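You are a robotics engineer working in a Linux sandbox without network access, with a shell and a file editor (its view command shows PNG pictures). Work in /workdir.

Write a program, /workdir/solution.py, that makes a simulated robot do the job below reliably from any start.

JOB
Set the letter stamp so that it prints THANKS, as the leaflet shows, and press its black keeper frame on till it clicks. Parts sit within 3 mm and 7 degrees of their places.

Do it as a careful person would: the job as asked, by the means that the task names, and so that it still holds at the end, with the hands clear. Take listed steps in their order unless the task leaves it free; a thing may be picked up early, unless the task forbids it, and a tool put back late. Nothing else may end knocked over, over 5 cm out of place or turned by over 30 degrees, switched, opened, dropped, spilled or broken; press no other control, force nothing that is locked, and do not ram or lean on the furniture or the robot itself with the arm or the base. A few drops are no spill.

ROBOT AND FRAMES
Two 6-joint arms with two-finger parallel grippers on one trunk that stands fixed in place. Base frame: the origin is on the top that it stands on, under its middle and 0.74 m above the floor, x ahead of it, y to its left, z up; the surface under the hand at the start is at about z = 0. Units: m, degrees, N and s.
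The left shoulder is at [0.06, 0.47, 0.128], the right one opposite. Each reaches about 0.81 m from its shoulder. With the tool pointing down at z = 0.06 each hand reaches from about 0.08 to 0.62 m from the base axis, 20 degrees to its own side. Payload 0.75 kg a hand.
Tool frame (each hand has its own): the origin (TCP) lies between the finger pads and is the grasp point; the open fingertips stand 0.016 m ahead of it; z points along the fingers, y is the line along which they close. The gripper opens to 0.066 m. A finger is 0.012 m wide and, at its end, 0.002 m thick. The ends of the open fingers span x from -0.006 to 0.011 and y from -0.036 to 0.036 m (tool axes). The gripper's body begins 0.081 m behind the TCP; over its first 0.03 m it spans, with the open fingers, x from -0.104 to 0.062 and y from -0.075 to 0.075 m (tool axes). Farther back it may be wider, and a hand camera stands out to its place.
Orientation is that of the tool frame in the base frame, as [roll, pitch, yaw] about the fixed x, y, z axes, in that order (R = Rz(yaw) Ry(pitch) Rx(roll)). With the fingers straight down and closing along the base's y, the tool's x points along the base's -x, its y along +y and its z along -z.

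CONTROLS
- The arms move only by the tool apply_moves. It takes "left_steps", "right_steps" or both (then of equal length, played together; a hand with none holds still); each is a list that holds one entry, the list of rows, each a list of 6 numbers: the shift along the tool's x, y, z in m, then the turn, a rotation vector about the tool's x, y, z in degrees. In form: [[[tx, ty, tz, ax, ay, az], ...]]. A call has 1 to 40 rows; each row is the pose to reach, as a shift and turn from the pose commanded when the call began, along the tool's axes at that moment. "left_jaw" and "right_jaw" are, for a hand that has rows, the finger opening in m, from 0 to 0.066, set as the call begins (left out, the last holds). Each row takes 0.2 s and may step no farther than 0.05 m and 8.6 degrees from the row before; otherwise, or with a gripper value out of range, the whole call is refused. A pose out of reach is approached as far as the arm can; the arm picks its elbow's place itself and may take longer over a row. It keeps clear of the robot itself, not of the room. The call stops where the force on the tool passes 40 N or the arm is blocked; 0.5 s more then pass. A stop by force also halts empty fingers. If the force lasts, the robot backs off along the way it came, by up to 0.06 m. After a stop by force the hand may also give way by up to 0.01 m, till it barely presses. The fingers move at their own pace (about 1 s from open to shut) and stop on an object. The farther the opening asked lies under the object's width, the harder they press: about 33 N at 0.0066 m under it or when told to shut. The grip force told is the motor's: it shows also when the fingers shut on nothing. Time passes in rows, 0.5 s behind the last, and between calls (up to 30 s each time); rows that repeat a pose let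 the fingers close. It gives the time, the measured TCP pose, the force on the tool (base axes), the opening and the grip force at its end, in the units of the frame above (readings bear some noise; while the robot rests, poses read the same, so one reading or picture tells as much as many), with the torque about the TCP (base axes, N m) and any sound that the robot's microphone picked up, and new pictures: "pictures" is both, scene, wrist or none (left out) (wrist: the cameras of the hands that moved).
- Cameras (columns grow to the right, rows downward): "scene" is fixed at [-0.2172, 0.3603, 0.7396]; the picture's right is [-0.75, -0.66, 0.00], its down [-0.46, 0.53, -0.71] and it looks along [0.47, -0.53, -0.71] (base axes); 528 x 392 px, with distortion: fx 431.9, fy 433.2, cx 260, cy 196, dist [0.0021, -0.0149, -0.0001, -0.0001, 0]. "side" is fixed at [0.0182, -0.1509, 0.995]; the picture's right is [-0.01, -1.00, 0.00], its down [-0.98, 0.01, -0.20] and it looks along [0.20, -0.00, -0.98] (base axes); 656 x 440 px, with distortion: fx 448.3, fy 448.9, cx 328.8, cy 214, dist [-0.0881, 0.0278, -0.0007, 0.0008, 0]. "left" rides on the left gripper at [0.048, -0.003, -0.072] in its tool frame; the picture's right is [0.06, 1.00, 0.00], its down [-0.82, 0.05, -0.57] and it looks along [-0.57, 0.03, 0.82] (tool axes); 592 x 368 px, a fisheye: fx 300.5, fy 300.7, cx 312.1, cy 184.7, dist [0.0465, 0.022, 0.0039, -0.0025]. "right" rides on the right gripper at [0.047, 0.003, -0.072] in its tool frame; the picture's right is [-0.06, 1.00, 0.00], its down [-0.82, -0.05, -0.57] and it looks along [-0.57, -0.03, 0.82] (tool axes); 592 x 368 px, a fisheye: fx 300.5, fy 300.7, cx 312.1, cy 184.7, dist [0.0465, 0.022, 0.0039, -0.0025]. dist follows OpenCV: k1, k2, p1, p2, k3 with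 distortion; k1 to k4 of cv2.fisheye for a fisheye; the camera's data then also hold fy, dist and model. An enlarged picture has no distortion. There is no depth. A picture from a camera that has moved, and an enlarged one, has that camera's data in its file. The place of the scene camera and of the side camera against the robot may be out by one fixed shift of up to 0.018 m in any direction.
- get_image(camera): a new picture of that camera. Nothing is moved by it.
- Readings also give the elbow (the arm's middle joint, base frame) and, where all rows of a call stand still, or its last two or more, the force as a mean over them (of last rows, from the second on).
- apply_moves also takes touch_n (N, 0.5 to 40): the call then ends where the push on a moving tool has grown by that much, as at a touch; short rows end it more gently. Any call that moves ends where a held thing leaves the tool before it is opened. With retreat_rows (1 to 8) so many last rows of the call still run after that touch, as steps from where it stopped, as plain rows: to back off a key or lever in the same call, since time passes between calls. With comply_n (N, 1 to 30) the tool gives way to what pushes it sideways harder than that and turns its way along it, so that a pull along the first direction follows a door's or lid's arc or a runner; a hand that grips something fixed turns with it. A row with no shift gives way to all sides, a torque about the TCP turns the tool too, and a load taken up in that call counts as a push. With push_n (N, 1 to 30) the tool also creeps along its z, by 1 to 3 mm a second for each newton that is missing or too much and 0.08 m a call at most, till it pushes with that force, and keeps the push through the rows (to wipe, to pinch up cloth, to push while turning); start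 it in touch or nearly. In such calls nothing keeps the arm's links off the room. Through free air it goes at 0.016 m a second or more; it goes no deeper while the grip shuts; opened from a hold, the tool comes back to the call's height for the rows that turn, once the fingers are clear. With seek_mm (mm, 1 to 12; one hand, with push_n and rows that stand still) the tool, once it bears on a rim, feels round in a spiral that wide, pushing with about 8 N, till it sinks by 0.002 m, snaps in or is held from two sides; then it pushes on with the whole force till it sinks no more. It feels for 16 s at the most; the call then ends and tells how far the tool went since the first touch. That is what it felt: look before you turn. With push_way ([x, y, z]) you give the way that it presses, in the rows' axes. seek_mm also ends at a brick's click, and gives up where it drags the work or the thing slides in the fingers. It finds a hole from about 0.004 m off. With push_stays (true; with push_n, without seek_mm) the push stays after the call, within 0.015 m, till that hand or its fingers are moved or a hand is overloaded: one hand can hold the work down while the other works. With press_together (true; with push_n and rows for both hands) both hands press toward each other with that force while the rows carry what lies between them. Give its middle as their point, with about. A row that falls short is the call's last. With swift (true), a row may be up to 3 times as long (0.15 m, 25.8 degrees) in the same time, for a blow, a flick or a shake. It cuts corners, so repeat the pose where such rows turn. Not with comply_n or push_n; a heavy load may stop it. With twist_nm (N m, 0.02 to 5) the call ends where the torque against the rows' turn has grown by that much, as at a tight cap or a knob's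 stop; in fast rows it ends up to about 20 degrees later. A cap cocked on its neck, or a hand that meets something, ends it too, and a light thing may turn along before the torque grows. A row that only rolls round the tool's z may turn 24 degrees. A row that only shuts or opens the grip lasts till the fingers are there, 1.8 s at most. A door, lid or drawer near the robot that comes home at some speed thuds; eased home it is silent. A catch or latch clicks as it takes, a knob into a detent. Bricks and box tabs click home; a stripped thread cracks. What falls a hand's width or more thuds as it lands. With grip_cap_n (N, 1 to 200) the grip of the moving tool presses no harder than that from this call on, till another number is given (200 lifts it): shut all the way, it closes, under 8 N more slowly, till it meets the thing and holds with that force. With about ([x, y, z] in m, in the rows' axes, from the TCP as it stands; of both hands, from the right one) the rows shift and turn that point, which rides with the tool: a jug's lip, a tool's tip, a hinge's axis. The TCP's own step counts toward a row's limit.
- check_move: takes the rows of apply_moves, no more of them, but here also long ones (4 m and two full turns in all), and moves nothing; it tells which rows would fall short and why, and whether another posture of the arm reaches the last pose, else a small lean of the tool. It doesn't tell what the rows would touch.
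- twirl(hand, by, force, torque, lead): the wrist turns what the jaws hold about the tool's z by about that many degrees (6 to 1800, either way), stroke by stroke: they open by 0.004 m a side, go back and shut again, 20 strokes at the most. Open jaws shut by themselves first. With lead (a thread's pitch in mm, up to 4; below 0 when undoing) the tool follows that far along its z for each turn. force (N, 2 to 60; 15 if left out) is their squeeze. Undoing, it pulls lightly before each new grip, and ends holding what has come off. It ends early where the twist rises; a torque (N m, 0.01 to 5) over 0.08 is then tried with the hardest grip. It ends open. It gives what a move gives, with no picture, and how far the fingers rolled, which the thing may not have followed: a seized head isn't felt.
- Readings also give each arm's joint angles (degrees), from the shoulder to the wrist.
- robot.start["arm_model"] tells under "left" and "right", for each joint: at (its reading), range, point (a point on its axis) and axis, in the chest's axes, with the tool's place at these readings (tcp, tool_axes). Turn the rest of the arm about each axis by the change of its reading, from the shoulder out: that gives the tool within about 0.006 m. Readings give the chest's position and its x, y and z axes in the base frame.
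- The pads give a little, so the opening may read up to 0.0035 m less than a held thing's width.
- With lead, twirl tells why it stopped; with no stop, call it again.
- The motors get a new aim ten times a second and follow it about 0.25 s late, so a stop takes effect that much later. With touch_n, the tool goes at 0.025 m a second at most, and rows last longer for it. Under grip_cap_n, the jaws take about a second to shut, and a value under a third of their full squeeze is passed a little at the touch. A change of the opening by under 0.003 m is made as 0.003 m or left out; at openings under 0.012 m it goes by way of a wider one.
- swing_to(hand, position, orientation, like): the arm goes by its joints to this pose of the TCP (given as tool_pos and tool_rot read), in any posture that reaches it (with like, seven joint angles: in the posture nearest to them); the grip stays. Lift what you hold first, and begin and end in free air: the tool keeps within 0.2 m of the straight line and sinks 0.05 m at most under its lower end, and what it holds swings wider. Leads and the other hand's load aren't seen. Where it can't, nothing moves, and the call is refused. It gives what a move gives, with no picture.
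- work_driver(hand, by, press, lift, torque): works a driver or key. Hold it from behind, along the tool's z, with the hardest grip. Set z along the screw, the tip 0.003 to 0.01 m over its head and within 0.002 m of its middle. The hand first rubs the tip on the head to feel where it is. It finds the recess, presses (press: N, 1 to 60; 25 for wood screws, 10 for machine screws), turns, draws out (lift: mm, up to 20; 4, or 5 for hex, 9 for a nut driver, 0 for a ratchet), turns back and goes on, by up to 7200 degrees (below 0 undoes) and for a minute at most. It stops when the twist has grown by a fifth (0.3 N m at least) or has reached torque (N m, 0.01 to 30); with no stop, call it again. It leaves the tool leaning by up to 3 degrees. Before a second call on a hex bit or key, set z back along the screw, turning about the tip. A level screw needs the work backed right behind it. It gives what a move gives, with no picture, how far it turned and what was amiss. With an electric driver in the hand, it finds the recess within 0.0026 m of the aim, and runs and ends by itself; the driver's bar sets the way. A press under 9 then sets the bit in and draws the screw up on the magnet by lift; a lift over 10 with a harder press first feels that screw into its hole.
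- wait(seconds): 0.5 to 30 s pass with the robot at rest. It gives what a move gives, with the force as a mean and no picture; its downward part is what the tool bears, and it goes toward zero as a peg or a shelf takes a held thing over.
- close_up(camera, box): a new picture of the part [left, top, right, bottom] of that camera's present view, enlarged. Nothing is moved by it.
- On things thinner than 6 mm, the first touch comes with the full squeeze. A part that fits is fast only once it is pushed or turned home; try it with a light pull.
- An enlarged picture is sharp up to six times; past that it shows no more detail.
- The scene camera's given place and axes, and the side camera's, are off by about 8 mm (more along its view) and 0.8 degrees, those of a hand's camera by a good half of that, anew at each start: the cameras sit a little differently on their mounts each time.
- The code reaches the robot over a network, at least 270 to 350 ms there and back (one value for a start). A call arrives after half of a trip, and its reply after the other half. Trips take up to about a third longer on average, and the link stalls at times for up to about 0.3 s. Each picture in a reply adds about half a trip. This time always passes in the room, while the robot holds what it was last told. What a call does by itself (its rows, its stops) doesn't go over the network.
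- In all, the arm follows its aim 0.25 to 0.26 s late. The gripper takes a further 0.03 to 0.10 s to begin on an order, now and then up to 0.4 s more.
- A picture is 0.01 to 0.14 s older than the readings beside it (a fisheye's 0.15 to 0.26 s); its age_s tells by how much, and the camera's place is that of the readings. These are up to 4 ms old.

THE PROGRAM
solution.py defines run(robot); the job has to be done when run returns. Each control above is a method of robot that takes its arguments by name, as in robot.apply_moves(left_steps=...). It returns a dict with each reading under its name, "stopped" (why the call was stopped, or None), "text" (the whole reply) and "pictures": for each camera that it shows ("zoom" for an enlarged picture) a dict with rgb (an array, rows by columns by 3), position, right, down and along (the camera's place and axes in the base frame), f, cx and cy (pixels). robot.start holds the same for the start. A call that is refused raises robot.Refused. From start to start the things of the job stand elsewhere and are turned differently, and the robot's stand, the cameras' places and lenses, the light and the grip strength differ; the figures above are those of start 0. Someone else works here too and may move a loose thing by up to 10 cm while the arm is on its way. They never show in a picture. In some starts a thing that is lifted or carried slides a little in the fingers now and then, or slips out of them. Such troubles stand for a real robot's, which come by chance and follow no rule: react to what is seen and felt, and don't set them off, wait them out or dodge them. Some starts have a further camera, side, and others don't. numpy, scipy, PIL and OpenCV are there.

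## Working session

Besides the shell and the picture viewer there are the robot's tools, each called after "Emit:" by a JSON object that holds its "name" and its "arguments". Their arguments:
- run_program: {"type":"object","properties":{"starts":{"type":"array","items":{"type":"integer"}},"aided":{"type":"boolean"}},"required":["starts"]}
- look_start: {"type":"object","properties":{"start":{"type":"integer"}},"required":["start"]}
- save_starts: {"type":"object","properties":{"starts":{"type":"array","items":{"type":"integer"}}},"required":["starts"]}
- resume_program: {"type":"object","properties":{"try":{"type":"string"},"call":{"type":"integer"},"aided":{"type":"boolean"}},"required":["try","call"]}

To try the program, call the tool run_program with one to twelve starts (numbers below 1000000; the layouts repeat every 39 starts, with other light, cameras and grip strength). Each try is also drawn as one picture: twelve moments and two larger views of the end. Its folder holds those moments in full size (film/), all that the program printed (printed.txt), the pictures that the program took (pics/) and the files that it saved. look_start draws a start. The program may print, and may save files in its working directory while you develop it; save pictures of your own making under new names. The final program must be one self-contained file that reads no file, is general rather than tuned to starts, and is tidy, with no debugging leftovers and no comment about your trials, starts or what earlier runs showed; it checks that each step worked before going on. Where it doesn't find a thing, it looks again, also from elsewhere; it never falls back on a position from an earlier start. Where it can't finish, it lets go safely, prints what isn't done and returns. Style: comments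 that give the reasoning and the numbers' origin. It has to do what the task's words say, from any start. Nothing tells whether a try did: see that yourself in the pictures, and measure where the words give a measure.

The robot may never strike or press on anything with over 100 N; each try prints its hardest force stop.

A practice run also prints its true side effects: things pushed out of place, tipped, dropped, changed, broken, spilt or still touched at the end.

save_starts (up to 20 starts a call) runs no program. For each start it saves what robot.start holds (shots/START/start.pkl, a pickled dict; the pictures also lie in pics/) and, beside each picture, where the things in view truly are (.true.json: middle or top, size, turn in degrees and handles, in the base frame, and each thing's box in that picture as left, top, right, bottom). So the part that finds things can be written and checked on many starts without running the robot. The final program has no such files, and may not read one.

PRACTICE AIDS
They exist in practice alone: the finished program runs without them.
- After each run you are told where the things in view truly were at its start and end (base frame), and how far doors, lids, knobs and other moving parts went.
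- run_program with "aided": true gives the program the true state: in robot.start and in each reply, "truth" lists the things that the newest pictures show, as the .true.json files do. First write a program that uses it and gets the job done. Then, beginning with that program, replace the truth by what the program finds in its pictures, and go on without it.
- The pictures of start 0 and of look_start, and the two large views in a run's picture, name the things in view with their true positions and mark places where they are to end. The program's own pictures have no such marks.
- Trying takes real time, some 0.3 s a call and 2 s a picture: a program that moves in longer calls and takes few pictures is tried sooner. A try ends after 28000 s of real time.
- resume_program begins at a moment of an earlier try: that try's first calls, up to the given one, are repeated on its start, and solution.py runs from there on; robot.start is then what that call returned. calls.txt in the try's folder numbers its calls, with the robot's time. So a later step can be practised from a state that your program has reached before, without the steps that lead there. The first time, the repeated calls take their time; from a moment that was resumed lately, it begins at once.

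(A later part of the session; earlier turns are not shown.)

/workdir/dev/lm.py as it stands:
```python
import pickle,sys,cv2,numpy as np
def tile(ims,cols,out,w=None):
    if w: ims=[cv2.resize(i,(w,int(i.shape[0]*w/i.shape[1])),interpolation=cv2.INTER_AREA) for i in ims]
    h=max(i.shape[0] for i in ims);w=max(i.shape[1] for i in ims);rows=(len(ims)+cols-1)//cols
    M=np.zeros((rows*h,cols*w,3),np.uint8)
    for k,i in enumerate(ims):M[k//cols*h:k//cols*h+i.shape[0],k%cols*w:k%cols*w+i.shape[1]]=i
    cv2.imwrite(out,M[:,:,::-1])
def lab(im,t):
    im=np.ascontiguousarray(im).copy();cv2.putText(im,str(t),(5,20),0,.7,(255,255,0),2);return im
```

```bash
cd /workdir; cat dev/meas.py; cat dev/base.py; cat dev/lay.txt; cat dev/truth.py
```

```text
from base import *
from lm import *
from scipy.optimize import least_squares
from scipy.ndimage import map_coordinates
def H(R,p):T=np.eye(4);T[:3,:3]=R;T[:3,3]=p;return T
def camT(pic):
    R=np.array([pic['right'],pic['down'],pic['along']]).T;U,_,V=np.linalg.svd(R);return H(U@V,pic['position'])
def proj(pic,c):
    if pic.get('model')=='fisheye':
        r=np.hypot(c[...,0],c[...,1]);t=np.arctan2(r,c[...,2]);k=pic['dist'];s=t*(1+k[0]*t**2+k[1]*t**4+k[2]*t**6+k[3]*t**8)/r
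    else: s=1/c[...,2]
    return np.stack([pic['cx']+pic['f']*s*c[...,0],pic['cy']+pic.get('fy',pic['f'])*s*c[...,1]],-1)
def ap(T,P):return P@T[:3,:3].T+T[:3,3]
def dT(x):return H(Rot.from_rotvec(x[3:6]).as_matrix(),x[:3])
def rect(x,y,w,h,z,cut=.001,n=8):
    t=np.linspace(-1,1,n);P=[];D=[];N=[]
    for s in(-1,1):
        P+=[np.c_[x+t*(w/2-cut),np.full(n,y+s*h/2),np.full(n,z)],np.c_[np.full(n,x+s*w/2),y+t*(h/2-cut),np.full(n,z)]]
        D+=[[1,0,0]]*n+[[0,1,0]]*n;N+=[[0,s,0]]*n+[[s,0,0]]*n
    return np.vstack(P),np.array(D,float),np.array(N,float)
def search(pic,img,T,P,D,rng):
    u=proj(pic,ap(T,P));t=proj(pic,ap(T,P+D*1e-4))-u;t/=np.linalg.norm(t,axis=1)[:,None];n=t[:,::-1]*[1,-1]
    s=np.arange(-rng-1,rng+1.01,.5)
    X=u[:,None,None]+s[None,:,None,None]*n[:,None,None]+np.arange(-3,4)[None,None,:,None]*t[:,None,None]
    pr=np.stack([map_coordinates(img[...,c],[X[...,1],X[...,0]],order=1,cval=np.nan).mean(2) for c in range(3)],-1)
    g=np.linalg.norm(pr[:,2:]-pr[:,:-2],axis=2);s=s[1:-1];ok=np.isfinite(g).all(1);g=np.nan_to_num(g)
    k=np.clip((g*np.exp(-.5*(s/rng)**2)).argmax(1),1,len(s)-2);i=np.arange(len(k));a,b,c=g[i,k-1],g[i,k],g[i,k+1]
    ok&=(b>=a)&(b>=c)&(b>1.5)
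    off=s[k]+.5*np.clip(.5*(a-c)/(a-2*b+c-1e-9),-1,1)
    return u+n*off[:,None],n,ok
def fit(pics,Ts,model,par,free,ranges,fs=.7):
    imgs=[cv2.GaussianBlur(p['rgb'].astype(np.float32),(0,0),.8) for p in pics];par=dict(par)
    for it,rng in enumerate(ranges):
        fr=free if rng<=6 else []
        obs=[]
        for p,im,T in zip(pics,imgs,Ts):
            P,D,vis=model(par,np.linalg.inv(T)[:3,3]);q,n,ok=search(p,im,T,P,D,rng);obs.append((q,n,ok&vis))
        def res(x):
            pp=dict(par);pp.update({k:par[k]+x[i]*1e3 for i,k in enumerate(fr)});P=model(pp,np.zeros(3))[0];r=[]
            for j,(p,T,(q,n,ok)) in enumerate(zip(pics,Ts,obs)):
                r.append(((proj(p,ap(T@dT(x[len(fr)+6*j:][:6]),P[ok]))-q[ok])*n[ok]).sum(1))
                r.append(x[len(fr)+6*j:][3:6]*(100 if rng>6 else 3))
            return np.concatenate(r)
        s=least_squares(res,np.zeros(len(fr)+6*len(pics)),loss='cauchy',f_scale=max(fs,rng/4),x_scale='jac',max_nfev=12)
        par.update({k:par[k]+s.x[i]*1e3 for i,k in enumerate(fr)});Ts=[T@dT(s.x[len(fr)+6*j:][:6]) for j,T in enumerate(Ts)]
    print('med res',np.median(abs(s.fun)),{k:round(float(v),2) for k,v in par.items()})
    return Ts,par
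def draw(p,T,model,par):
    im=p['rgb'].copy();P,D,vis=model(par,np.linalg.inv(T)[:3,3])
    for u in proj(p,ap(T,P[vis])):cv2.circle(im,(int(u[0]*8),int(u[1]*8)),10,(0,255,0),-1,cv2.LINE_AA,3)
    return im
def cat(parts):
    P,D,N=[np.vstack([p[i] for p in parts]) for i in range(3)];return P,D,N
def circ(x,y,d,z,n=16):
    a=np.arange(n)*2*np.pi/n;N=np.c_[np.cos(a),np.sin(a),0*a];return N*d/2+[x,y,z],np.c_[-np.sin(a),np.cos(a),0*a],N
def coarse(pic,T,model,par,span=.012):
    # brute shift search on gradient magnitude
    g=cv2.GaussianBlur(pic['rgb'].astype(np.float32),(0,0),2.5);gx=cv2.Sobel(g,5,1,0);gy=cv2.Sobel(g,5,0,1)
    best=(-1,)
    P,D,vis=model(par,np.linalg.inv(T)[:3,3]);P=P[vis];D=D[vis]
    for dz in (-.002,0,.002):
      for a in np.radians(np.arange(-2,2.1,2)):
        T0=T@H(Rz(a),[0,0,dz]);u=proj(pic,ap(T0,P));t=proj(pic,ap(T0,P+D*1e-4))-u;t/=np.linalg.norm(t,axis=1)[:,None]
        for dx in np.arange(-span,span,.0006):
          for dy in np.arange(-span,span,.0006):
            T1=T0@H(np.eye(3),[dx,dy,0]);u=proj(pic,ap(T1,P)).round().astype(int);ok=(u>=0).all(1)&(u[:,0]<g.shape[1])&(u[:,1]<g.shape[0]);u=u[ok]
            s=np.sqrt(np.linalg.norm(gx[u[:,1],u[:,0]]*t[ok,1:]-gy[u[:,1],u[:,0]]*t[ok,:1],axis=1)).sum()
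            if s>best[0]:best=(s,T1)
    return best[1]
import numpy as np, cv2, pickle, time
from scipy.spatial.transform import Rotation as Rot
def rpy(a): return Rot.from_euler('xyz',a,degrees=True).as_matrix()
def down(yaw,pitch=0):
    # camera looks toward azimuth yaw
    return Rot.from_euler('z',yaw,degrees=True).as_matrix()@Rot.from_euler('y',pitch,degrees=True).as_matrix()@np.diag([-1.,1,-1])
class Arm:
    def __init__(s,robot,hand):
        s.r=robot;s.h=hand;s.upd(robot.start);s.cp=s.p.copy();s.cR=s.R.copy()
    def upd(s,r):
        s.last=r
        s.p=np.array(r[s.h+'_tool_pos']);s.R=rpy(r[s.h+'_tool_rot']);s.F=np.array(r[s.h+'_ft_force']);s.q=r[s.h+'_joint angles'];s.w=r[s.h+'_width']
    def swing(s,p,R):
        r=s.r.swing_to(hand=s.h,position=list(map(float,p)),orientation=Rot.from_matrix(R).as_euler('xyz',degrees=True).tolist())
        s.upd(r);s.cp=np.array(p,float);s.cR=R.copy();return r
    def go(s,p,R=None,step=0.03,astep=7,hold=1,jaw=None,**kw):
        R=s.cR if R is None else R
        d=s.cR.T@(np.array(p)-s.cp);w=Rot.from_matrix(s.cR.T@R).as_rotvec(degrees=True)
        n=int(max(1,np.ceil(np.linalg.norm(d)/step),np.ceil(np.linalg.norm(w)/astep)))
        rows=[list(np.r_[d,w]*min(k+1,n)/n) for k in range(n+hold)]
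        a={s.h+'_steps':[[list(map(float,x)) for x in rows]]}
        if jaw is not None:a[s.h+'_jaw']=jaw
        r=s.r.apply_moves(**a,**kw);s.upd(r);s.cp=np.array(p,float);s.cR=R.copy();return r
    def err(s):
        return np.round((s.p-s.cp)*1e3,1),np.round(Rot.from_matrix(s.R@s.cR.T).as_rotvec(degrees=True),1)
LOG=[]
def rec(tag,arm,r,cam=None):
    p=r['pictures'][cam or (arm.h if arm.h in r['pictures'] else 'zoom')]
    LOG.append(dict(tag=tag,pic=p,p=arm.p.copy(),R=arm.R.copy(),q=arm.q,w=arm.w,F=arm.F,cp=arm.cp.copy(),cR=arm.cR.copy(),truth=r.get('truth'),hand=arm.h))
    pickle.dump(LOG,open('log.pkl','wb'))
SH={'left':np.array([.06,.47,.128]),'right':np.array([.06,-.47,.128])}
def Rz(a):c,s=np.cos(a),np.sin(a);return np.array([[c,-s,0],[s,c,0],[0,0,1.]])
def Ry(a):c,s=np.cos(a),np.sin(a);return np.array([[c,0,s],[0,1.,0],[-s,0,c]])
def fk(h,q):
    A=Rz(q[0]);e=A@Ry(q[1])@[.05955,0,.3];B=A@Ry(q[1]+q[2]);R=B@Rz(q[3])@Ry(q[4])@Rz(q[5])
    return SH[h]+e+B[:,2]*.3+R[:,2]*.2,R
def ik(h,p,R):
    w=np.asarray(p)-R[:,2]*.2-SH[h];q0=np.arctan2(w[1],w[0]);r=np.hypot(w[0],w[1]);d=np.linalg.norm(w)
    a=np.hypot(.05955,.3);b=np.arctan2(.05955,.3);c=(d*d-a*a-.09)/(2*a*.3)
    if abs(c)>1:return None
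    e=np.arccos(c);q1=np.arctan2(r,w[2])-np.arctan2(.3*np.sin(e),a+.3*np.cos(e))-b;q2=e+b
    M=(Rz(q0)@Ry(q1+q2)).T@R
    return np.array([q0,q1,q2,np.arctan2(M[1,2],M[0,2]),np.arccos(M[2,2]),np.arctan2(M[2,1],-M[2,0])])
class Proxy:
    def __init__(s,r):s._r=r;s.start=r.start;s.Refused=r.Refused;s.calls=[]
    def __getattr__(s,n):
        def f(**kw):
            r=getattr(s._r,n)(**kw)
            ex={k:v for k,v in r.items() if k not in('text','pictures','truth') and not k.startswith(('left_','right_','chest','clock','right joints allow','left joints allow')) and v is not None}
            if ex and n not in('close_up','get_image','check_move'):print('   ',len(s.calls)+1,n,ex)
            s.calls.append((n,kw,{k:v for k,v in r.items() if k not in('pictures','truth')}))
            return r
        return f
    def dump(s):pickle.dump(s.calls,open('calls.pkl','wb'))
== 0 ['scene', 'right', 'left', 'side'] [0.2873, -0.0086, 0.213] [0.4073, -0.4376, 0.2715] shoulder [0.06, 0.47, 0.0] [0.0002, 0.0002, 0.128]
     maple stamp mount (0.157, -0.146, 0.016) [0.166, 0.042, 0.031] -6.0 0 
     red letter block (0.17, 0.239, 0.015) [0.018, 0.022, 0.03] 51.0 0 
     orange letter block (0.335, -0.375, 0.015) [0.018, 0.022, 0.03] 160.0 0 
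     yellow letter block (0.292, 0.178, 0.015) [0.018, 0.022, 0.03] 157.0 0 
     green letter block (0.253, 0.03, 0.015) [0.018, 0.022, 0.03] -166.0 0 
     blue letter block (0.316, -0.274, 0.015) [0.018, 0.022, 0.03] 2.0 0 
     purple letter block (0.42, -0.167, 0.015) [0.018, 0.022, 0.03] 114.0 0 
     black keeper frame (0.36, -0.06, 0.015) [0.166, 0.042, 0.006] -90.0 0 
     pink letter block (0.303, 0.14, 0.015) [0.018, 0.022, 0.03] -90.0 0 
     teal letter block (0.303, -0.2, 0.015) [0.018, 0.022, 0.03] -90.0 0 
     leaflet (0.595, -0.102, 0.133) [0.42, 0.193, 0.265] -85.0 0 
     white ball finial (0.245, 0.322, 0.011) [0.023, 0.023, 0.022] -90.0 0 
     treats chalkboard (0.375, 0.37, 0.072) [0.13, 0.004, 0.13] -90.0 0 
     white ball finial (0.245, 0.38, 0.011) [0.023, 0.023, 0.022] -90.0 0 
== 1 ['scene', 'right', 'left', 'side'] [0.351, 0.0314, 0.2128] [0.3419, -0.2395, 0.2161] shoulder [0.06, 0.47, 0.0] [-0.0001, -0.0001, 0.128]
     maple stamp mount (0.153, -0.128, 0.016) [0.166, 0.042, 0.031] -151.0 0 
     red letter block (0.292, -0.307, 0.015) [0.018, 0.022, 0.03] 173.0 0 
     orange letter block (0.412, 0.11, 0.015) [0.018, 0.022, 0.03] 78.0 0 
     yellow letter block (0.263, 0.0, 0.015) [0.018, 0.022, 0.03] -140.0 0 
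     green letter block (0.298, -0.104, 0.015) [0.018, 0.022, 0.03] 72.0 0 
     blue letter block (0.375, -0.386, 0.015) [0.018, 0.022, 0.03] 45.0 0 
     purple letter block (0.123, -0.033, 0.015) [0.018, 0.022, 0.03] 147.0 0 
     black keeper frame (0.36, -0.06, 0.015) [0.166, 0.042, 0.006] -90.0 0 
     teal letter block (0.303, -0.2, 0.015) [0.018, 0.022, 0.03] -90.0 0 
     pink letter block (0.303, 0.14, 0.015) [0.018, 0.022, 0.03] -90.0 0 
     leaflet (0.573, -0.082, 0.133) [0.42, 0.193, 0.265] -90.0 0 
     treats chalkboard (0.375, 0.37, 0.072) [0.13, 0.004, 0.13] -90.0 0 
     white ball finial (0.245, 0.322, 0.011) [0.023, 0.023, 0.022] -90.0 0 
     white ball finial (0.245, 0.38, 0.011) [0.023, 0.023, 0.022] -90.0 0 
== 2 ['scene', 'right', 'left', 'side'] [0.3943, 0.4696, 0.2017] [0.2792, -0.3119, 0.3199] shoulder [0.06, 0.47, 0.0] [0.0, -0.0001, 0.128]
     maple stamp mount (0.102, -0.283, 0.016) [0.166, 0.042, 0.031] 136.0 0 
     red letter block (0.234, -0.015, 0.015) [0.018, 0.022, 0.03] -26.0 0 
     orange letter block (0.301, -0.244, 0.015) [0.018, 0.022, 0.03] 178.0 0 
     yellow letter block (0.357, 0.128, 0.015) [0.018, 0.022, 0.03] 6.0 0 
     green letter block (0.278, -0.116, 0.015) [0.018, 0.022, 0.03] -88.0 0 
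     blue letter block (0.213, -0.087, 0.015) [0.018, 0.022, 0.03] 114.0 0 
     purple letter block (0.122, -0.153, 0.015) [0.018, 0.022, 0.03] 96.0 0 
     black keeper frame (0.36, -0.06, 0.015) [0.166, 0.042, 0.006] -90.0 0 
     treats chalkboard (0.375, 0.37, 0.072) [0.13, 0.004, 0.13] -90.0 0 
     terrazzo sign foot (0.28, 0.54, 0.016) [0.2, 0.08, 0.032] -90.0 0 
     white ball finial (0.245, 0.38, 0.011) [0.023, 0.023, 0.022] -90.0 0 
     leaflet (0.594, 0.63, 0.133) [0.42, 0.193, 0.265] -90.0 0 
     white ball finial (0.245, 0.322, 0.011) [0.023, 0.023, 0.022] -90.0 0 
     grooved post (0.317, 0.725, 0.08) [0.022, 0.018, 0.146] 0.0 0 
     grooved post (0.253, 0.725, 0.08) [0.022, 0.018, 0.146] 0.0 0 
     teal letter block (0.303, -0.2, 0.015) [0.018, 0.022, 0.03] -90.0 0 
== 3 ['scene', 'right', 'left', 'side'] [0.3507, 0.0345, 0.2124] [0.3645, -0.2884, 0.268] shoulder [0.06, 0.47, 0.0] [-0.0002, 0.0001, 0.1281]
     maple stamp mount (0.212, -0.251, 0.016) [0.166, 0.042, 0.031] -56.0 0 
     red letter block (0.181, 0.141, 0.015) [0.018, 0.022, 0.03] -105.0 0 
     orange letter block (0.293, -0.001, 0.015) [0.018, 0.022, 0.03] 153.0 0 
     yellow letter block (0.44, 0.011, 0.015) [0.018, 0.022, 0.03] -142.0 0 
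     green letter block (0.435, -0.08, 0.015) [0.018, 0.022, 0.03] 94.0 0 
     blue letter block (0.359, -0.348, 0.015) [0.018, 0.022, 0.03] -24.0 0 
     purple letter block (0.216, 0.069, 0.015) [0.018, 0.022, 0.03] -105.0 0 
     black keeper frame (0.36, -0.06, 0.015) [0.166, 0.042, 0.006] -90.0 0 
     pink letter block (0.303, 0.14, 0.015) [0.018, 0.022, 0.03] -90.0 0 
     teal letter block (0.303, -0.2, 0.015) [0.018, 0.022, 0.03] -90.0 0 
     leaflet (0.582, -0.064, 0.133) [0.42, 0.193, 0.265] -92.0 0 
     treats chalkboard (0.375, 0.37, 0.072) [0.13, 0.004, 0.13] -90.0 0 
     white ball finial (0.245, 0.322, 0.011) [0.023, 0.023, 0.022] -90.0 0 
     white ball finial (0.245, 0.38, 0.011) [0.023, 0.023, 0.022] -90.0 0 
== 4 ['scene', 'right', 'left', 'side'] [0.3502, 0.0338, 0.2128] [0.3188, -0.3387, 0.3147] shoulder [0.06, 0.47, 0.0] [0.0001, -0.0001, 0.128]
     maple stamp mount (0.174, -0.173, 0.016) [0.166, 0.042, 0.031] -89.0 0 
     red letter block (0.158, 0.207, 0.015) [0.018, 0.022, 0.03] 64.0 0 
     orange letter block (0.428, -0.233, 0.015) [0.018, 0.022, 0.03] -34.0 0 
     yellow letter block (0.414, 0.093, 0.015) [0.018, 0.022, 0.03] -171.0 0 
     green letter block (0.427, 0.013, 0.015) [0.018, 0.022, 0.03] -90.0 0 
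     blue letter block (0.169, 0.033, 0.015) [0.018, 0.022, 0.03] 51.0 0 
     purple letter block (0.095, 0.077, 0.015) [0.018, 0.022, 0.03] -116.0 0 
     black keeper frame (0.36, -0.06, 0.015) [0.166, 0.042, 0.006] -90.0 0 
     pink letter block (0.303, 0.14, 0.015) [0.018, 0.022, 0.03] -90.0 0 
     teal letter block (0.303, -0.2, 0.015) [0.018, 0.022, 0.03] -90.0 0 
     leaflet (0.598, -0.138, 0.133) [0.42, 0.193, 0.265] -89.0 0 
     white ball finial (0.245, 0.322, 0.011) [0.023, 0.023, 0.022] -90.0 0 
     treats chalkboard (0.375, 0.37, 0.072) [0.13, 0.004, 0.13] -90.0 0 
     white ball finial (0.245, 0.38, 0.011) [0.023, 0.023, 0.022] -90.0 0 
== 5 ['scene', 'right', 'left', 'side'] [0.287, 0.0116, 0.2125] [0.3784, -0.4031, 0.2543] shoulder [0.06, 0.47, 0.0] [-0.0, 0.0, 0.1281]
     maple stamp mount (0.154, 0.076, 0.016) [0.166, 0.042, 0.031] 48.0 0 
     red letter block (0.045, 0.109, 0.015) [0.018, 0.022, 0.03] -108.0 0 
     orange letter block (0.154, -0.119, 0.015) [0.018, 0.022, 0.03] -165.0 0 
     yellow letter block (0.257, 0.085, 0.015) [0.018, 0.022, 0.03] -107.0 0 
     green letter block (0.224, -0.297, 0.015) [0.018, 0.022, 0.03] 142.0 0 
     blue letter block (0.122, -0.229, 0.015) [0.018, 0.022, 0.03] -150.0 0 
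     purple letter block (0.236, -0.096, 0.015) [0.018, 0.022, 0.03] 171.0 0 
     black keeper frame (0.31, -0.06, 0.015) [0.166, 0.042, 0.006] -90.0 0 
     pink letter block (0.253, 0.14, 0.015) [0.018, 0.022, 0.03] -90.0 0 
     leaflet (0.509, -0.049, 0.133) [0.42, 0.193, 0.265] -77.0 0 
     teal letter block (0.253, -0.2, 0.015) [0.018, 0.022, 0.03] -90.0 0 
     white ball finial (0.195, 0.322, 0.011) [0.023, 0.023, 0.022] -90.0 0 
     treats chalkboard (0.325, 0.37, 0.072) [0.13, 0.004, 0.13] -90.0 0 
     white ball finial (0.195, 0.38, 0.011) [0.023, 0.023, 0.022] -90.0 0 
== 6 ['scene', 'right', 'left', 'side'] [0.3964, 0.469, 0.2745] [0.3128, -0.3778, 0.2816] shoulder [0.06, 0.47, 0.0] [-0.0001, 0.0001, 0.128]
     maple stamp mount (0.151, -0.054, 0.016) [0.166, 0.042, 0.031] -70.0 0 
< truncated lines 218-562 >
....0 0 
     purple letter block (0.294, -0.221, 0.015) [0.018, 0.022, 0.03] -139.0 0 
     black keeper frame (0.36, -0.16, 0.015) [0.166, 0.042, 0.006] -90.0 0 
     grooved post (0.317, 0.625, 0.08) [0.022, 0.018, 0.146] 0.0 0 
     terrazzo sign foot (0.28, 0.44, 0.016) [0.2, 0.08, 0.032] -90.0 0 
     leaflet (0.594, 0.53, 0.133) [0.42, 0.193, 0.265] -90.0 0 
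     treats chalkboard (0.375, 0.27, 0.072) [0.13, 0.004, 0.13] -90.0 0 
     grooved post (0.253, 0.625, 0.08) [0.022, 0.018, 0.146] 0.0 0 
     white ball finial (0.245, 0.28, 0.011) [0.023, 0.023, 0.022] -90.0 0 
     white ball finial (0.245, 0.222, 0.011) [0.023, 0.023, 0.022] -90.0 0 
     teal letter block (0.303, -0.3, 0.015) [0.018, 0.022, 0.03] -90.0 0 
== 28 ['scene', 'right', 'left', 'side'] [0.2871, 0.0014, 0.2127] [0.3092, -0.282, 0.3036] shoulder [0.06, 0.47, 0.0] [-0.0, 0.0001, 0.128]
     maple stamp mount (0.221, -0.036, 0.016) [0.166, 0.042, 0.031] 49.0 0 
     red letter block (0.321, 0.063, 0.015) [0.018, 0.022, 0.03] -65.0 0 
     orange letter block (0.43, -0.138, 0.015) [0.018, 0.022, 0.03] -139.0 0 
     yellow letter block (0.346, 0.113, 0.015) [0.018, 0.022, 0.03] 169.0 0 
     green letter block (0.347, -0.203, 0.015) [0.018, 0.022, 0.03] -153.0 0 
     blue letter block (0.417, 0.045, 0.015) [0.018, 0.022, 0.03] -7.0 0 
     purple letter block (0.171, -0.162, 0.015) [0.018, 0.022, 0.03] -79.0 0 
     black keeper frame (0.36, -0.06, 0.015) [0.166, 0.042, 0.006] -90.0 0 
     pink letter block (0.303, 0.14, 0.015) [0.018, 0.022, 0.03] -90.0 0 
     teal letter block (0.303, -0.2, 0.015) [0.018, 0.022, 0.03] -90.0 0 
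     leaflet (0.601, -0.096, 0.133) [0.42, 0.193, 0.265] -84.0 0 
     white ball finial (0.245, 0.322, 0.011) [0.023, 0.023, 0.022] -90.0 0 
     treats chalkboard (0.375, 0.37, 0.072) [0.13, 0.004, 0.13] -90.0 0 
     white ball finial (0.245, 0.38, 0.011) [0.023, 0.023, 0.022] -90.0 0 
== 29 ['scene', 'right', 'left', 'side'] [0.3965, 0.4704, 0.2727] [0.3858, -0.427, 0.2788] shoulder [0.06, 0.47, 0.0] [-0.0001, -0.0001, 0.1279]
     maple stamp mount (0.168, -0.256, 0.016) [0.166, 0.042, 0.031] -24.0 0 
     red letter block (0.224, 0.013, 0.015) [0.018, 0.022, 0.03] -174.0 0 
     orange letter block (0.38, -0.19, 0.015) [0.018, 0.022, 0.03] -8.0 0 
     yellow letter block (0.3, -0.073, 0.015) [0.018, 0.022, 0.03] -171.0 0 
     green letter block (0.475, -0.037, 0.015) [0.018, 0.022, 0.03] 83.0 0 
     blue letter block (0.165, -0.043, 0.015) [0.018, 0.022, 0.03] 101.0 0 
     purple letter block (0.23, -0.057, 0.015) [0.018, 0.022, 0.03] -168.0 0 
     black keeper frame (0.36, -0.06, 0.015) [0.166, 0.042, 0.006] -90.0 0 
     treats chalkboard (0.375, 0.37, 0.072) [0.13, 0.004, 0.13] -90.0 0 
     terrazzo sign foot (0.28, 0.54, 0.016) [0.2, 0.08, 0.032] -90.0 0 
     leaflet (0.594, 0.63, 0.133) [0.42, 0.193, 0.265] -90.0 0 
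     white ball finial (0.245, 0.38, 0.011) [0.023, 0.023, 0.022] -90.0 0 
     grooved post (0.317, 0.725, 0.08) [0.022, 0.018, 0.146] 0.0 0 
     white ball finial (0.245, 0.322, 0.011) [0.023, 0.023, 0.022] -90.0 0 
     grooved post (0.253, 0.725, 0.08) [0.022, 0.018, 0.146] 0.0 0 
     teal letter block (0.303, -0.2, 0.015) [0.018, 0.022, 0.03] -90.0 0 
== 30 ['scene', 'right', 'left', 'side'] [0.2872, -0.0049, 0.2128] [0.3965, -0.3933, 0.2728] shoulder [0.06, 0.47, 0.0] [-0.0, -0.0, 0.1277]
     maple stamp mount (0.38, -0.189, 0.016) [0.166, 0.042, 0.031] -96.0 0 
     red letter block (0.053, -0.071, 0.015) [0.018, 0.022, 0.03] 160.0 0 
     orange letter block (0.249, -0.117, 0.015) [0.018, 0.022, 0.03] 94.0 0 
     yellow letter block (0.204, -0.176, 0.015) [0.018, 0.022, 0.03] -45.0 0 
     green letter block (0.167, -0.082, 0.015) [0.018, 0.022, 0.03] 114.0 0 
     blue letter block (0.178, -0.256, 0.015) [0.018, 0.022, 0.03] -60.0 0 
     purple letter block (0.293, -0.008, 0.015) [0.018, 0.022, 0.03] 105.0 0 
     black keeper frame (0.31, -0.16, 0.015) [0.166, 0.042, 0.006] -90.0 0 
     pink letter block (0.253, 0.04, 0.015) [0.018, 0.022, 0.03] -90.0 0 
     leaflet (0.532, -0.119, 0.133) [0.42, 0.193, 0.265] -91.0 0 
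     teal letter block (0.253, -0.3, 0.015) [0.018, 0.022, 0.03] -90.0 0 
     treats chalkboard (0.325, 0.27, 0.072) [0.13, 0.004, 0.13] -90.0 0 
     white ball finial (0.195, 0.222, 0.011) [0.023, 0.023, 0.022] -90.0 0 
     white ball finial (0.195, 0.28, 0.011) [0.023, 0.023, 0.022] -90.0 0 
== 31 ['scene', 'right', 'left', 'side'] [0.3511, 0.032, 0.2125] [0.3728, -0.3828, 0.2863] shoulder [0.06, 0.47, 0.0] [0.0001, -0.0001, 0.1278]
     maple stamp mount (0.165, -0.06, 0.016) [0.166, 0.042, 0.031] 7.0 0 
     red letter block (0.275, 0.217, 0.015) [0.018, 0.022, 0.03] -166.0 0 
     orange letter block (0.193, -0.215, 0.015) [0.018, 0.022, 0.03] -28.0 0 
     yellow letter block (0.182, 0.076, 0.015) [0.018, 0.022, 0.03] -146.0 0 
     green letter block (0.365, -0.106, 0.015) [0.018, 0.022, 0.03] -43.0 0 
     blue letter block (0.378, -0.242, 0.015) [0.018, 0.022, 0.03] 42.0 0 
     purple letter block (0.377, 0.01, 0.015) [0.018, 0.022, 0.03] -126.0 0 
     black keeper frame (0.31, -0.06, 0.015) [0.166, 0.042, 0.006] -90.0 0 
     pink letter block (0.253, 0.14, 0.015) [0.018, 0.022, 0.03] -90.0 0 
     leaflet (0.543, -0.15, 0.133) [0.42, 0.193, 0.265] -88.0 0 
     teal letter block (0.253, -0.2, 0.015) [0.018, 0.022, 0.03] -90.0 0 
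     treats chalkboard (0.325, 0.37, 0.072) [0.13, 0.004, 0.13] -90.0 0 
     white ball finial (0.195, 0.322, 0.011) [0.023, 0.023, 0.022] -90.0 0 
     white ball finial (0.195, 0.38, 0.011) [0.023, 0.023, 0.022] -90.0 0 
== 32 ['scene', 'right', 'left', 'side'] [0.3485, 0.0492, 0.2129] [0.2844, -0.2105, 0.3134] shoulder [0.06, 0.47, 0.0] [-0.0001, -0.0001, 0.1279]
     maple stamp mount (0.227, 0.013, 0.016) [0.166, 0.042, 0.031] 29.0 0 
     red letter block (0.105, 0.125, 0.015) [0.018, 0.022, 0.03] 154.0 0 
     orange letter block (0.432, 0.012, 0.015) [0.018, 0.022, 0.03] -43.0 0 
     yellow letter block (0.25, 0.173, 0.015) [0.018, 0.022, 0.03] -180.0 0 
     green letter block (0.414, -0.23, 0.015) [0.018, 0.022, 0.03] 79.0 0 
     blue letter block (0.281, -0.113, 0.015) [0.018, 0.022, 0.03] 177.0 0 
     purple letter block (0.213, -0.171, 0.015) [0.018, 0.022, 0.03] -177.0 0 
     black keeper frame (0.36, -0.06, 0.015) [0.166, 0.042, 0.006] -90.0 0 
     pink letter block (0.303, 0.14, 0.015) [0.018, 0.022, 0.03] -90.0 0 
     teal letter block (0.303, -0.2, 0.015) [0.018, 0.022, 0.03] -90.0 0 
     leaflet (0.594, -0.109, 0.133) [0.42, 0.193, 0.265] -95.0 0 
     treats chalkboard (0.375, 0.37, 0.072) [0.13, 0.004, 0.13] -90.0 0 
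     white ball finial (0.245, 0.322, 0.011) [0.023, 0.023, 0.022] -90.0 0 
     white ball finial (0.245, 0.38, 0.011) [0.023, 0.023, 0.022] -90.0 0 
== 33 ['scene', 'right', 'left', 'side'] [0.3453, 0.0692, 0.2126] [0.4196, -0.3942, 0.2623] shoulder [0.06, 0.47, 0.0] [-0.0001, 0.0001, 0.1281]
     maple stamp mount (0.241, -0.005, 0.016) [0.166, 0.042, 0.031] 65.0 0 
     red letter block (0.15, -0.238, 0.015) [0.018, 0.022, 0.03] -73.0 0 
     orange letter block (0.319, -0.253, 0.015) [0.018, 0.022, 0.03] -120.0 0 
     yellow letter block (0.129, 0.207, 0.015) [0.018, 0.022, 0.03] 177.0 0 
     green letter block (0.152, -0.073, 0.015) [0.018, 0.022, 0.03] 164.0 0 
     blue letter block (0.26, -0.232, 0.015) [0.018, 0.022, 0.03] 86.0 0 
     purple letter block (0.42, -0.068, 0.015) [0.018, 0.022, 0.03] -160.0 0 
     black keeper frame (0.36, -0.06, 0.015) [0.166, 0.042, 0.006] -90.0 0 
     pink letter block (0.303, 0.14, 0.015) [0.018, 0.022, 0.03] -90.0 0 
     leaflet (0.585, -0.123, 0.133) [0.42, 0.193, 0.265] -92.0 0 
     treats chalkboard (0.375, 0.37, 0.072) [0.13, 0.004, 0.13] -90.0 0 
     teal letter block (0.303, -0.2, 0.015) [0.018, 0.022, 0.03] -90.0 0 
     white ball finial (0.245, 0.322, 0.011) [0.023, 0.023, 0.022] -90.0 0 
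     white ball finial (0.245, 0.38, 0.011) [0.023, 0.023, 0.022] -90.0 0 
== 34 ['scene', 'right', 'left', 'side'] [0.3949, 0.4716, 0.2021] [0.3609, -0.4258, 0.306] shoulder [0.06, 0.47, 0.0] [-0.0, 0.0001, 0.1281]
     maple stamp mount (0.103, -0.108, 0.016) [0.166, 0.042, 0.031] -99.0 0 
     red letter block (0.226, -0.129, 0.015) [0.018, 0.022, 0.03] 131.0 0 
     orange letter block (0.233, -0.063, 0.015) [0.018, 0.022, 0.03] 158.0 0 
     yellow letter block (0.287, 0.025, 0.015) [0.018, 0.022, 0.03] 137.0 0 
     green letter block (0.269, -0.359, 0.015) [0.018, 0.022, 0.03] 88.0 0 
     blue letter block (0.107, -0.322, 0.015) [0.018, 0.022, 0.03] -159.0 0 
     purple letter block (0.308, 0.084, 0.015) [0.018, 0.022, 0.03] -156.0 0 
     black keeper frame (0.31, -0.11, 0.015) [0.166, 0.042, 0.006] -90.0 0 
     treats chalkboard (0.325, 0.32, 0.072) [0.13, 0.004, 0.13] -90.0 0 
     leaflet (0.544, 0.58, 0.133) [0.42, 0.193, 0.265] -90.0 0 
     terrazzo sign foot (0.23, 0.49, 0.016) [0.2, 0.08, 0.032] -90.0 0 
     grooved post (0.267, 0.675, 0.08) [0.022, 0.018, 0.146] 0.0 0 
     white ball finial (0.195, 0.33, 0.011) [0.023, 0.023, 0.022] -90.0 0 
     white ball finial (0.195, 0.272, 0.011) [0.023, 0.023, 0.022] -90.0 0 
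     teal letter block (0.253, -0.25, 0.015) [0.018, 0.022, 0.03] -90.0 0 
     pink letter block (0.253, 0.09, 0.015) [0.018, 0.022, 0.03] -90.0 0 
== 35 ['scene', 'right', 'left', 'side'] [0.3212, 0.1475, 0.215] [0.3289, -0.1246, 0.2144] shoulder [0.06, 0.47, 0.0] [-0.0001, 0.0002, 0.1279]
     maple stamp mount (0.159, 0.169, 0.016) [0.166, 0.042, 0.031] 86.0 0 
     red letter block (0.11, -0.112, 0.015) [0.018, 0.022, 0.03] -16.0 0 
     orange letter block (0.182, -0.157, 0.015) [0.018, 0.022, 0.03] -135.0 0 
     yellow letter block (0.244, 0.095, 0.015) [0.018, 0.022, 0.03] 125.0 0 
     green letter block (0.118, -0.056, 0.015) [0.018, 0.022, 0.03] 82.0 0 
     blue letter block (0.238, -0.377, 0.015) [0.018, 0.022, 0.03] 148.0 0 
     purple letter block (0.374, -0.134, 0.015) [0.018, 0.022, 0.03] -56.0 0 
     black keeper frame (0.31, -0.06, 0.015) [0.166, 0.042, 0.006] -90.0 0 
     pink letter block (0.253, 0.14, 0.015) [0.018, 0.022, 0.03] -90.0 0 
     teal letter block (0.253, -0.2, 0.015) [0.018, 0.022, 0.03] -90.0 0 
     treats chalkboard (0.325, 0.37, 0.072) [0.13, 0.004, 0.13] -90.0 0 
     leaflet (0.547, -0.024, 0.133) [0.42, 0.193, 0.265] -87.0 0 
     white ball finial (0.195, 0.322, 0.011) [0.023, 0.023, 0.022] -90.0 0 
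     white ball finial (0.195, 0.38, 0.011) [0.023, 0.023, 0.022] -90.0 0 
     terrazzo sign foot (0.23, 0.54, 0.016) [0.2, 0.08, 0.032] -90.0 0 
== 36 ['scene', 'right', 'left', 'side'] [0.3944, 0.4713, 0.2018] [0.308, -0.4385, 0.3313] shoulder [0.06, 0.47, 0.0] [-0.0, -0.0002, 0.1281]
     maple stamp mount (0.157, -0.313, 0.016) [0.166, 0.042, 0.031] -7.0 0 
     red letter block (0.148, 0.069, 0.015) [0.018, 0.022, 0.03] -169.0 0 
     orange letter block (0.471, -0.143, 0.015) [0.018, 0.022, 0.03] -93.0 0 
     yellow letter block (0.212, 0.248, 0.015) [0.018, 0.022, 0.03] -171.0 0 
     green letter block (0.233, -0.194, 0.015) [0.018, 0.022, 0.03] 100.0 0 
     blue letter block (0.284, 0.009, 0.015) [0.018, 0.022, 0.03] -74.0 0 
     purple letter block (0.216, 0.156, 0.015) [0.018, 0.022, 0.03] -155.0 0 
     black keeper frame (0.36, -0.06, 0.015) [0.166, 0.042, 0.006] -90.0 0 
     treats chalkboard (0.375, 0.37, 0.072) [0.13, 0.004, 0.13] -90.0 0 
     terrazzo sign foot (0.28, 0.54, 0.016) [0.2, 0.08, 0.032] -90.0 0 
     white ball finial (0.245, 0.38, 0.011) [0.023, 0.023, 0.022] -90.0 0 
     leaflet (0.594, 0.63, 0.133) [0.42, 0.193, 0.265] -90.0 0 
     white ball finial (0.245, 0.322, 0.011) [0.023, 0.023, 0.022] -90.0 0 
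     grooved post (0.317, 0.725, 0.08) [0.022, 0.018, 0.146] 0.0 0 
     grooved post (0.253, 0.725, 0.08) [0.022, 0.018, 0.146] 0.0 0 
     pink letter block (0.303, 0.14, 0.015) [0.018, 0.022, 0.03] -90.0 0 
== 37 ['scene', 'right', 'left', 'side'] [0.3953, 0.4682, 0.2316] [0.3502, -0.3842, 0.2384] shoulder [0.06, 0.47, 0.0] [-0.0001, -0.0, 0.1277]
     maple stamp mount (0.192, 0.032, 0.016) [0.166, 0.042, 0.031] -162.0 0 
     red letter block (0.333, 0.261, 0.015) [0.018, 0.022, 0.03] 68.0 0 
     orange letter block (0.351, -0.182, 0.015) [0.018, 0.022, 0.03] 107.0 0 
     yellow letter block (0.278, -0.094, 0.015) [0.018, 0.022, 0.03] 130.0 0 
     green letter block (0.391, -0.244, 0.015) [0.018, 0.022, 0.03] -115.0 0 
     blue letter block (0.249, -0.31, 0.015) [0.018, 0.022, 0.03] -77.0 0 
     purple letter block (0.238, -0.221, 0.015) [0.018, 0.022, 0.03] 78.0 0 
     black keeper frame (0.36, -0.06, 0.015) [0.166, 0.042, 0.006] -90.0 0 
     treats chalkboard (0.375, 0.37, 0.072) [0.13, 0.004, 0.13] -90.0 0 
     terrazzo sign foot (0.28, 0.54, 0.016) [0.2, 0.08, 0.032] -90.0 0 
     white ball finial (0.245, 0.38, 0.011) [0.023, 0.023, 0.022] -90.0 0 
     leaflet (0.594, 0.63, 0.133) [0.42, 0.193, 0.265] -90.0 0 
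     teal letter block (0.303, -0.2, 0.015) [0.018, 0.022, 0.03] -90.0 0 
     grooved post (0.317, 0.725, 0.08) [0.022, 0.018, 0.146] 0.0 0 
     white ball finial (0.245, 0.322, 0.011) [0.023, 0.023, 0.022] -90.0 0 
     grooved post (0.253, 0.725, 0.08) [0.022, 0.018, 0.146] 0.0 0 
== 38 ['scene', 'right', 'left', 'side'] [0.3951, 0.4695, 0.2317] [0.2658, -0.3592, 0.2388] shoulder [0.06, 0.47, 0.0] [-0.0002, -0.0, 0.1281]
     maple stamp mount (0.175, -0.247, 0.016) [0.166, 0.042, 0.031] 9.0 0 
     red letter block (0.152, -0.107, 0.015) [0.018, 0.022, 0.03] -102.0 0 
     orange letter block (0.288, -0.173, 0.015) [0.018, 0.022, 0.03] -89.0 0 
     yellow letter block (0.415, 0.032, 0.015) [0.018, 0.022, 0.03] 10.0 0 
     green letter block (0.401, -0.294, 0.015) [0.018, 0.022, 0.03] -122.0 0 
     blue letter block (0.462, -0.123, 0.015) [0.018, 0.022, 0.03] -139.0 0 
     purple letter block (0.209, -0.069, 0.015) [0.018, 0.022, 0.03] -23.0 0 
     black keeper frame (0.36, -0.11, 0.015) [0.166, 0.042, 0.006] -90.0 0 
     treats chalkboard (0.375, 0.32, 0.072) [0.13, 0.004, 0.13] -90.0 0 
     terrazzo sign foot (0.28, 0.49, 0.016) [0.2, 0.08, 0.032] -90.0 0 
     teal letter block (0.303, -0.25, 0.015) [0.018, 0.022, 0.03] -90.0 0 
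     leaflet (0.594, 0.58, 0.133) [0.42, 0.193, 0.265] -90.0 0 
     grooved post (0.317, 0.675, 0.08) [0.022, 0.018, 0.146] 0.0 0 
     grooved post (0.253, 0.675, 0.08) [0.022, 0.018, 0.146] 0.0 0 
     white ball finial (0.245, 0.33, 0.011) [0.023, 0.023, 0.022] -90.0 0 
     white ball finial (0.245, 0.272, 0.011) [0.023, 0.023, 0.022] -90.0 0 
import json,glob,pickle,numpy as np
def things(s):
    th={}
    for f in sorted(glob.glob(f'/workdir/shots/{s%39}/pics/*.true.json')):
        for t in json.load(open(f))['things']:
            n=t['name']
            if n=='leaflet' and t['centre'][1]>0.4: n='leaflet2'
            th.setdefault(n,t)
    return th
def start(s): return pickle.load(open(f'/workdir/shots/{s}/start.pkl','rb'))
```

```bash
cd /workdir; cat > dev/an6.py <<'E'
import pickle,numpy as np,sys
np.set_printoptions(linewidth=200,precision=2,suppress=True,sign=' ')
D=pickle.load(open('runs/009_start14/D.pkl','rb'))
print(len(D))
R=np.degrees
for i,(h,q0,qg,qr,qc,way,ja,T,Tr) in enumerate(D[:34]):
    print(i,'dcmd',R(qc-D[i-1][4])[:3],'moved',R(qr-q0)[:3],'c-r',R(qc-qr)[:3],'| w',R(qc-qr)[3:],R(qr-q0)[3:],'e',(Tr-T)[:3,3]*1e3)
E
python dev/an6.py
```

```text
186
0 dcmd [115.47  -8.    15.71] moved [ 0.48  2.58  5.57] c-r [ 0.07 -0.1  -0.15] | w [ 0.15 -0.02 -0.63] [  0.13  -8.44 -28.06] e [-2.1  0.1 -0.9]
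1 dcmd [-0.87  2.78  3.04] moved [-0.43  2.98  2.67] c-r [-0.37 -0.3   0.22] | w [ 0.14 -0.49 -0.35] [ 0.01 -5.33 -0.54] e [ 0.05 -0.14  0.32]
2 dcmd [ 0.56  0.09  0.  ] moved [ 0.05  0.13  0.12] c-r [ 0.14 -0.34  0.11] | w [ 0.25 -0.21  0.27] [-0.11 -0.21  0.11] e [ 0.05 -0.24 -0.88]
3 dcmd [ 0.05 -0.98 -1.29] moved [ 0.07 -0.14 -0.33] c-r [ 0.12 -1.18 -0.85] | w [ 0.18  0.07  0.19] [ 0.07  0.34  0.14] e [ 0.25  0.86  1.32]
4 dcmd [-0.57  0.    1.3 ] moved [-0.05 -0.37  0.75] c-r [-0.4  -0.81 -0.3 ] | w [ 0.19  0.14 -0.44] [-0.01 -0.69 -0.04] e [-0.75 -0.74 -0.18]
5 dcmd [ 0.    0.66 -0.85] moved [ 0.01  0.02 -0.11] c-r [-0.41 -0.17 -1.03] | w [ 0.19  0.08 -0.45] [ 0.    0.09  0.01] e [-0.55 -0.44  0.22]
6 dcmd [-0.01  0.1  -0.08] moved [-0.03  0.16 -0.07] c-r [-0.39 -0.23 -1.04] | w [ 0.15 -0.01 -0.41] [ 0.04  0.   -0.05] e [-0.35 -0.24 -0.28]
7 dcmd [ 0.    1.3   2.11] moved [ 0.01  1.15  1.18] c-r [-0.41 -0.08 -0.11] | w [ 0.23  0.   -0.47] [-0.08 -2.52  0.06] e [ 0.4  0.2  0.9]
8 dcmd [ 0.57 -3.1  -3.16] moved [-0.03 -2.18 -2.19] c-r [ 0.19 -1.   -1.08] | w [-0.17  0.04  0.29] [ 0.4   4.45 -0.02] e [-0.7  0.2  0.8]
9 dcmd [-0.69  1.89  2.03] moved [-0.01  1.12  1.06] c-r [-0.49 -0.23 -0.11] | w [ 0.07  0.01 -0.47] [-0.54 -2.   -0.05] e [ 0.19 -0.03 -0.42]
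10 dcmd [ 0.7  -0.89 -0.97] moved [ 0.15 -0.17 -0.03] c-r [ 0.06 -0.95 -1.05] | w [ 0.07 -0.06  0.06] [ 0.    0.2   0.24] e [-0.61  0.17  0.58]
11 dcmd [-0.63  0.86  0.  ] moved [-0.14  0.09 -0.11] c-r [-0.43 -0.18 -0.95] | w [ 0.11 -0.02 -0.45] [-0.04 -0.08 -0.12] e [ 0.59  0.27  0.58]
12 dcmd [ 0.58 -0.85  1.01] moved [-0.03 -0.05  0.12] c-r [ 0.17 -0.98 -0.06] | w [ 0.07 -0.17  0.22] [ 0.04  0.02 -0.05] e [ 0.09 -0.33  0.28]
13 dcmd [ 0.03  0.85  0.  ] moved [ 0.03 -0.06  0.17] c-r [ 0.18 -0.07 -0.23] | w [ 0.11  0.04  0.2 ] [-0.04 -0.21  0.05] e [-0.11 -0.53 -0.22]
14 dcmd [ 0.04  0.03 -0.94] moved [ 0.04  0.33 -0.26] c-r [ 0.18 -0.37 -0.92] | w [ 0.09 -0.21  0.21] [ 0.01  0.24  0.03] e [-0.01 -0.03 -0.72]
15 dcmd [ 0.    1.38  2.06] moved [-0.01  1.1   1.23] c-r [ 0.18 -0.09 -0.09] | w [ 0.07  0.04  0.22] [ 0.02 -2.56 -0.01] e [ 0.1  0.2  0.9]
16 dcmd [ 0.02 -3.06 -3.11] moved [ 0.16 -2.04 -2.19] c-r [ 0.05 -1.11 -1.02] | w [ 0.14 -0.04 -0.53] [ 0.01  4.23  0.04] e [ 0.   0.  -0.9]
17 dcmd [-0.76  2.54  1.46] moved [-0.47  1.69  0.36] c-r [-0.24 -0.27  0.08] | w [-0.15 -0.29 -0.04] [ 0.44 -1.88 -0.69] e [ 0.19 -0.29  0.21]
18 dcmd [ 0.39  0.07  0.  ] moved [-0.1   0.07  0.05] c-r [ 0.25 -0.27  0.03] | w [-0.15 -0.11  0.37] [-0.   -0.12 -0.1 ] e [ 0.59 -0.59 -0.39]
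19 dcmd [ 0.11 -0.86 -1.07] moved [ 0.03  0.06 -0.24] c-r [ 0.33 -1.18 -0.8 ] | w [-0.15 -0.18  0.45] [-0.    0.19  0.03] e [ 0.99  0.11  0.41]
20 dcmd [ 0.09 -0.06  1.02] moved [ 0.12 -0.27  0.35] c-r [ 0.3  -0.97 -0.13] | w [-0.14  0.16  0.42] [-0.01 -0.4   0.13] e [ 0.19  0.11  0.21]
21 dcmd [ 0.    2.02  1.25] moved [ 0.03  1.12  1.37] c-r [ 0.27 -0.06 -0.25] | w [-0.18  0.28  0.42] [ 0.04 -2.71 -0.  ] e [-0.3  0.   0.2]
22 dcmd [ 0.28 -3.74 -2.57] moved [ 0.1  -2.58 -1.96] c-r [ 0.46 -1.22 -0.85] | w [-0.25  0.02  0.35] [-0.    4.86  0.62] e [ 0.4  0.4 -1. ]
23 dcmd [ 0.33  1.43  2.24] moved [ 0.58  0.41  1.56] c-r [ 0.21 -0.2  -0.17] | w [ 0.07 -0.02  0.2 ] [-0.5  -1.7   0.32] e [-0.67 -0.35 -0.28]
24 dcmd [-0.57  0.12 -0.84] moved [ 0.07  0.11 -0.01] c-r [-0.43 -0.19 -1.01] | w [ 0.13  0.01 -0.34] [-0.07  0.03  0.1 ] e [-0.87 -0.35 -0.78]
25 dcmd [-0.05  0.07 -0.2 ] moved [-0.17  0.23 -0.22] c-r [-0.31 -0.36 -0.99] | w [ 0.09  0.11 -0.29] [ 0.04  0.08 -0.09] e [ 0.23 -0.15 -0.98]
26 dcmd [ 0.63 -0.91 -0.09] moved [ 0.18 -0.17 -0.23] c-r [ 0.14 -1.09 -0.84] | w [ 0.13 -0.03  0.1 ] [-0.04  0.31  0.2 ] e [-0.07  0.75  0.92]
27 dcmd [-0.58  0.    0.86] moved [ 0.04 -0.15  0.03] c-r [-0.48 -0.95 -0.01] | w [ 0.11 -0.05 -0.42] [ 0.02 -0.11  0.02] e [-0.07  1.15  1.52]
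28 dcmd [-0.11  0.    0.27] moved [-0.1   0.07  0.14] c-r [-0.5  -1.02  0.12] | w [ 0.13 -0.36 -0.45] [-0.03  0.01 -0.08] e [-0.27  0.05  0.52]
29 dcmd [ 0.    2.02  1.17] moved [-0.09  1.13  1.32] c-r [-0.41 -0.13 -0.04] | w [ 0.12 -0.1  -0.37] [ 0.02 -2.67 -0.08] e [ 0.3 -0.2  0.4]
30 dcmd [-0.43 -2.84 -3.44] moved [-0.3  -1.83 -2.6 ] c-r [-0.54 -1.13 -0.88] | w [ 0.19 -0.2  -0.67] [ 0.01  4.43 -0.22] e [ 0.  -0.8  0. ]
31 dcmd [ 1.3   1.61  2.88] moved [ 0.48  0.65  2.12] c-r [ 0.28 -0.17 -0.12] | w [-0.11  0.01  0.41] [ 0.5  -3.04  0.13] e [-0.15  0.04 -0.41]
32 dcmd [-0.83 -0.97 -0.81] moved [-0.28 -0.13 -0.01] c-r [-0.27 -1.01 -0.92] | w [-0.18 -0.06 -0.41] [ 0.07  0.01 -0.22] e [ 0.85 -0.66  0.29]
33 dcmd [ 0.73  0.86  0.87] moved [ 0.09  0.02 -0.  ] c-r [ 0.38 -0.17 -0.05] | w [-0.13  0.01  0.44] [-0.04 -0.11  0.11] e [ 0.85 -0.16  0.19]
```

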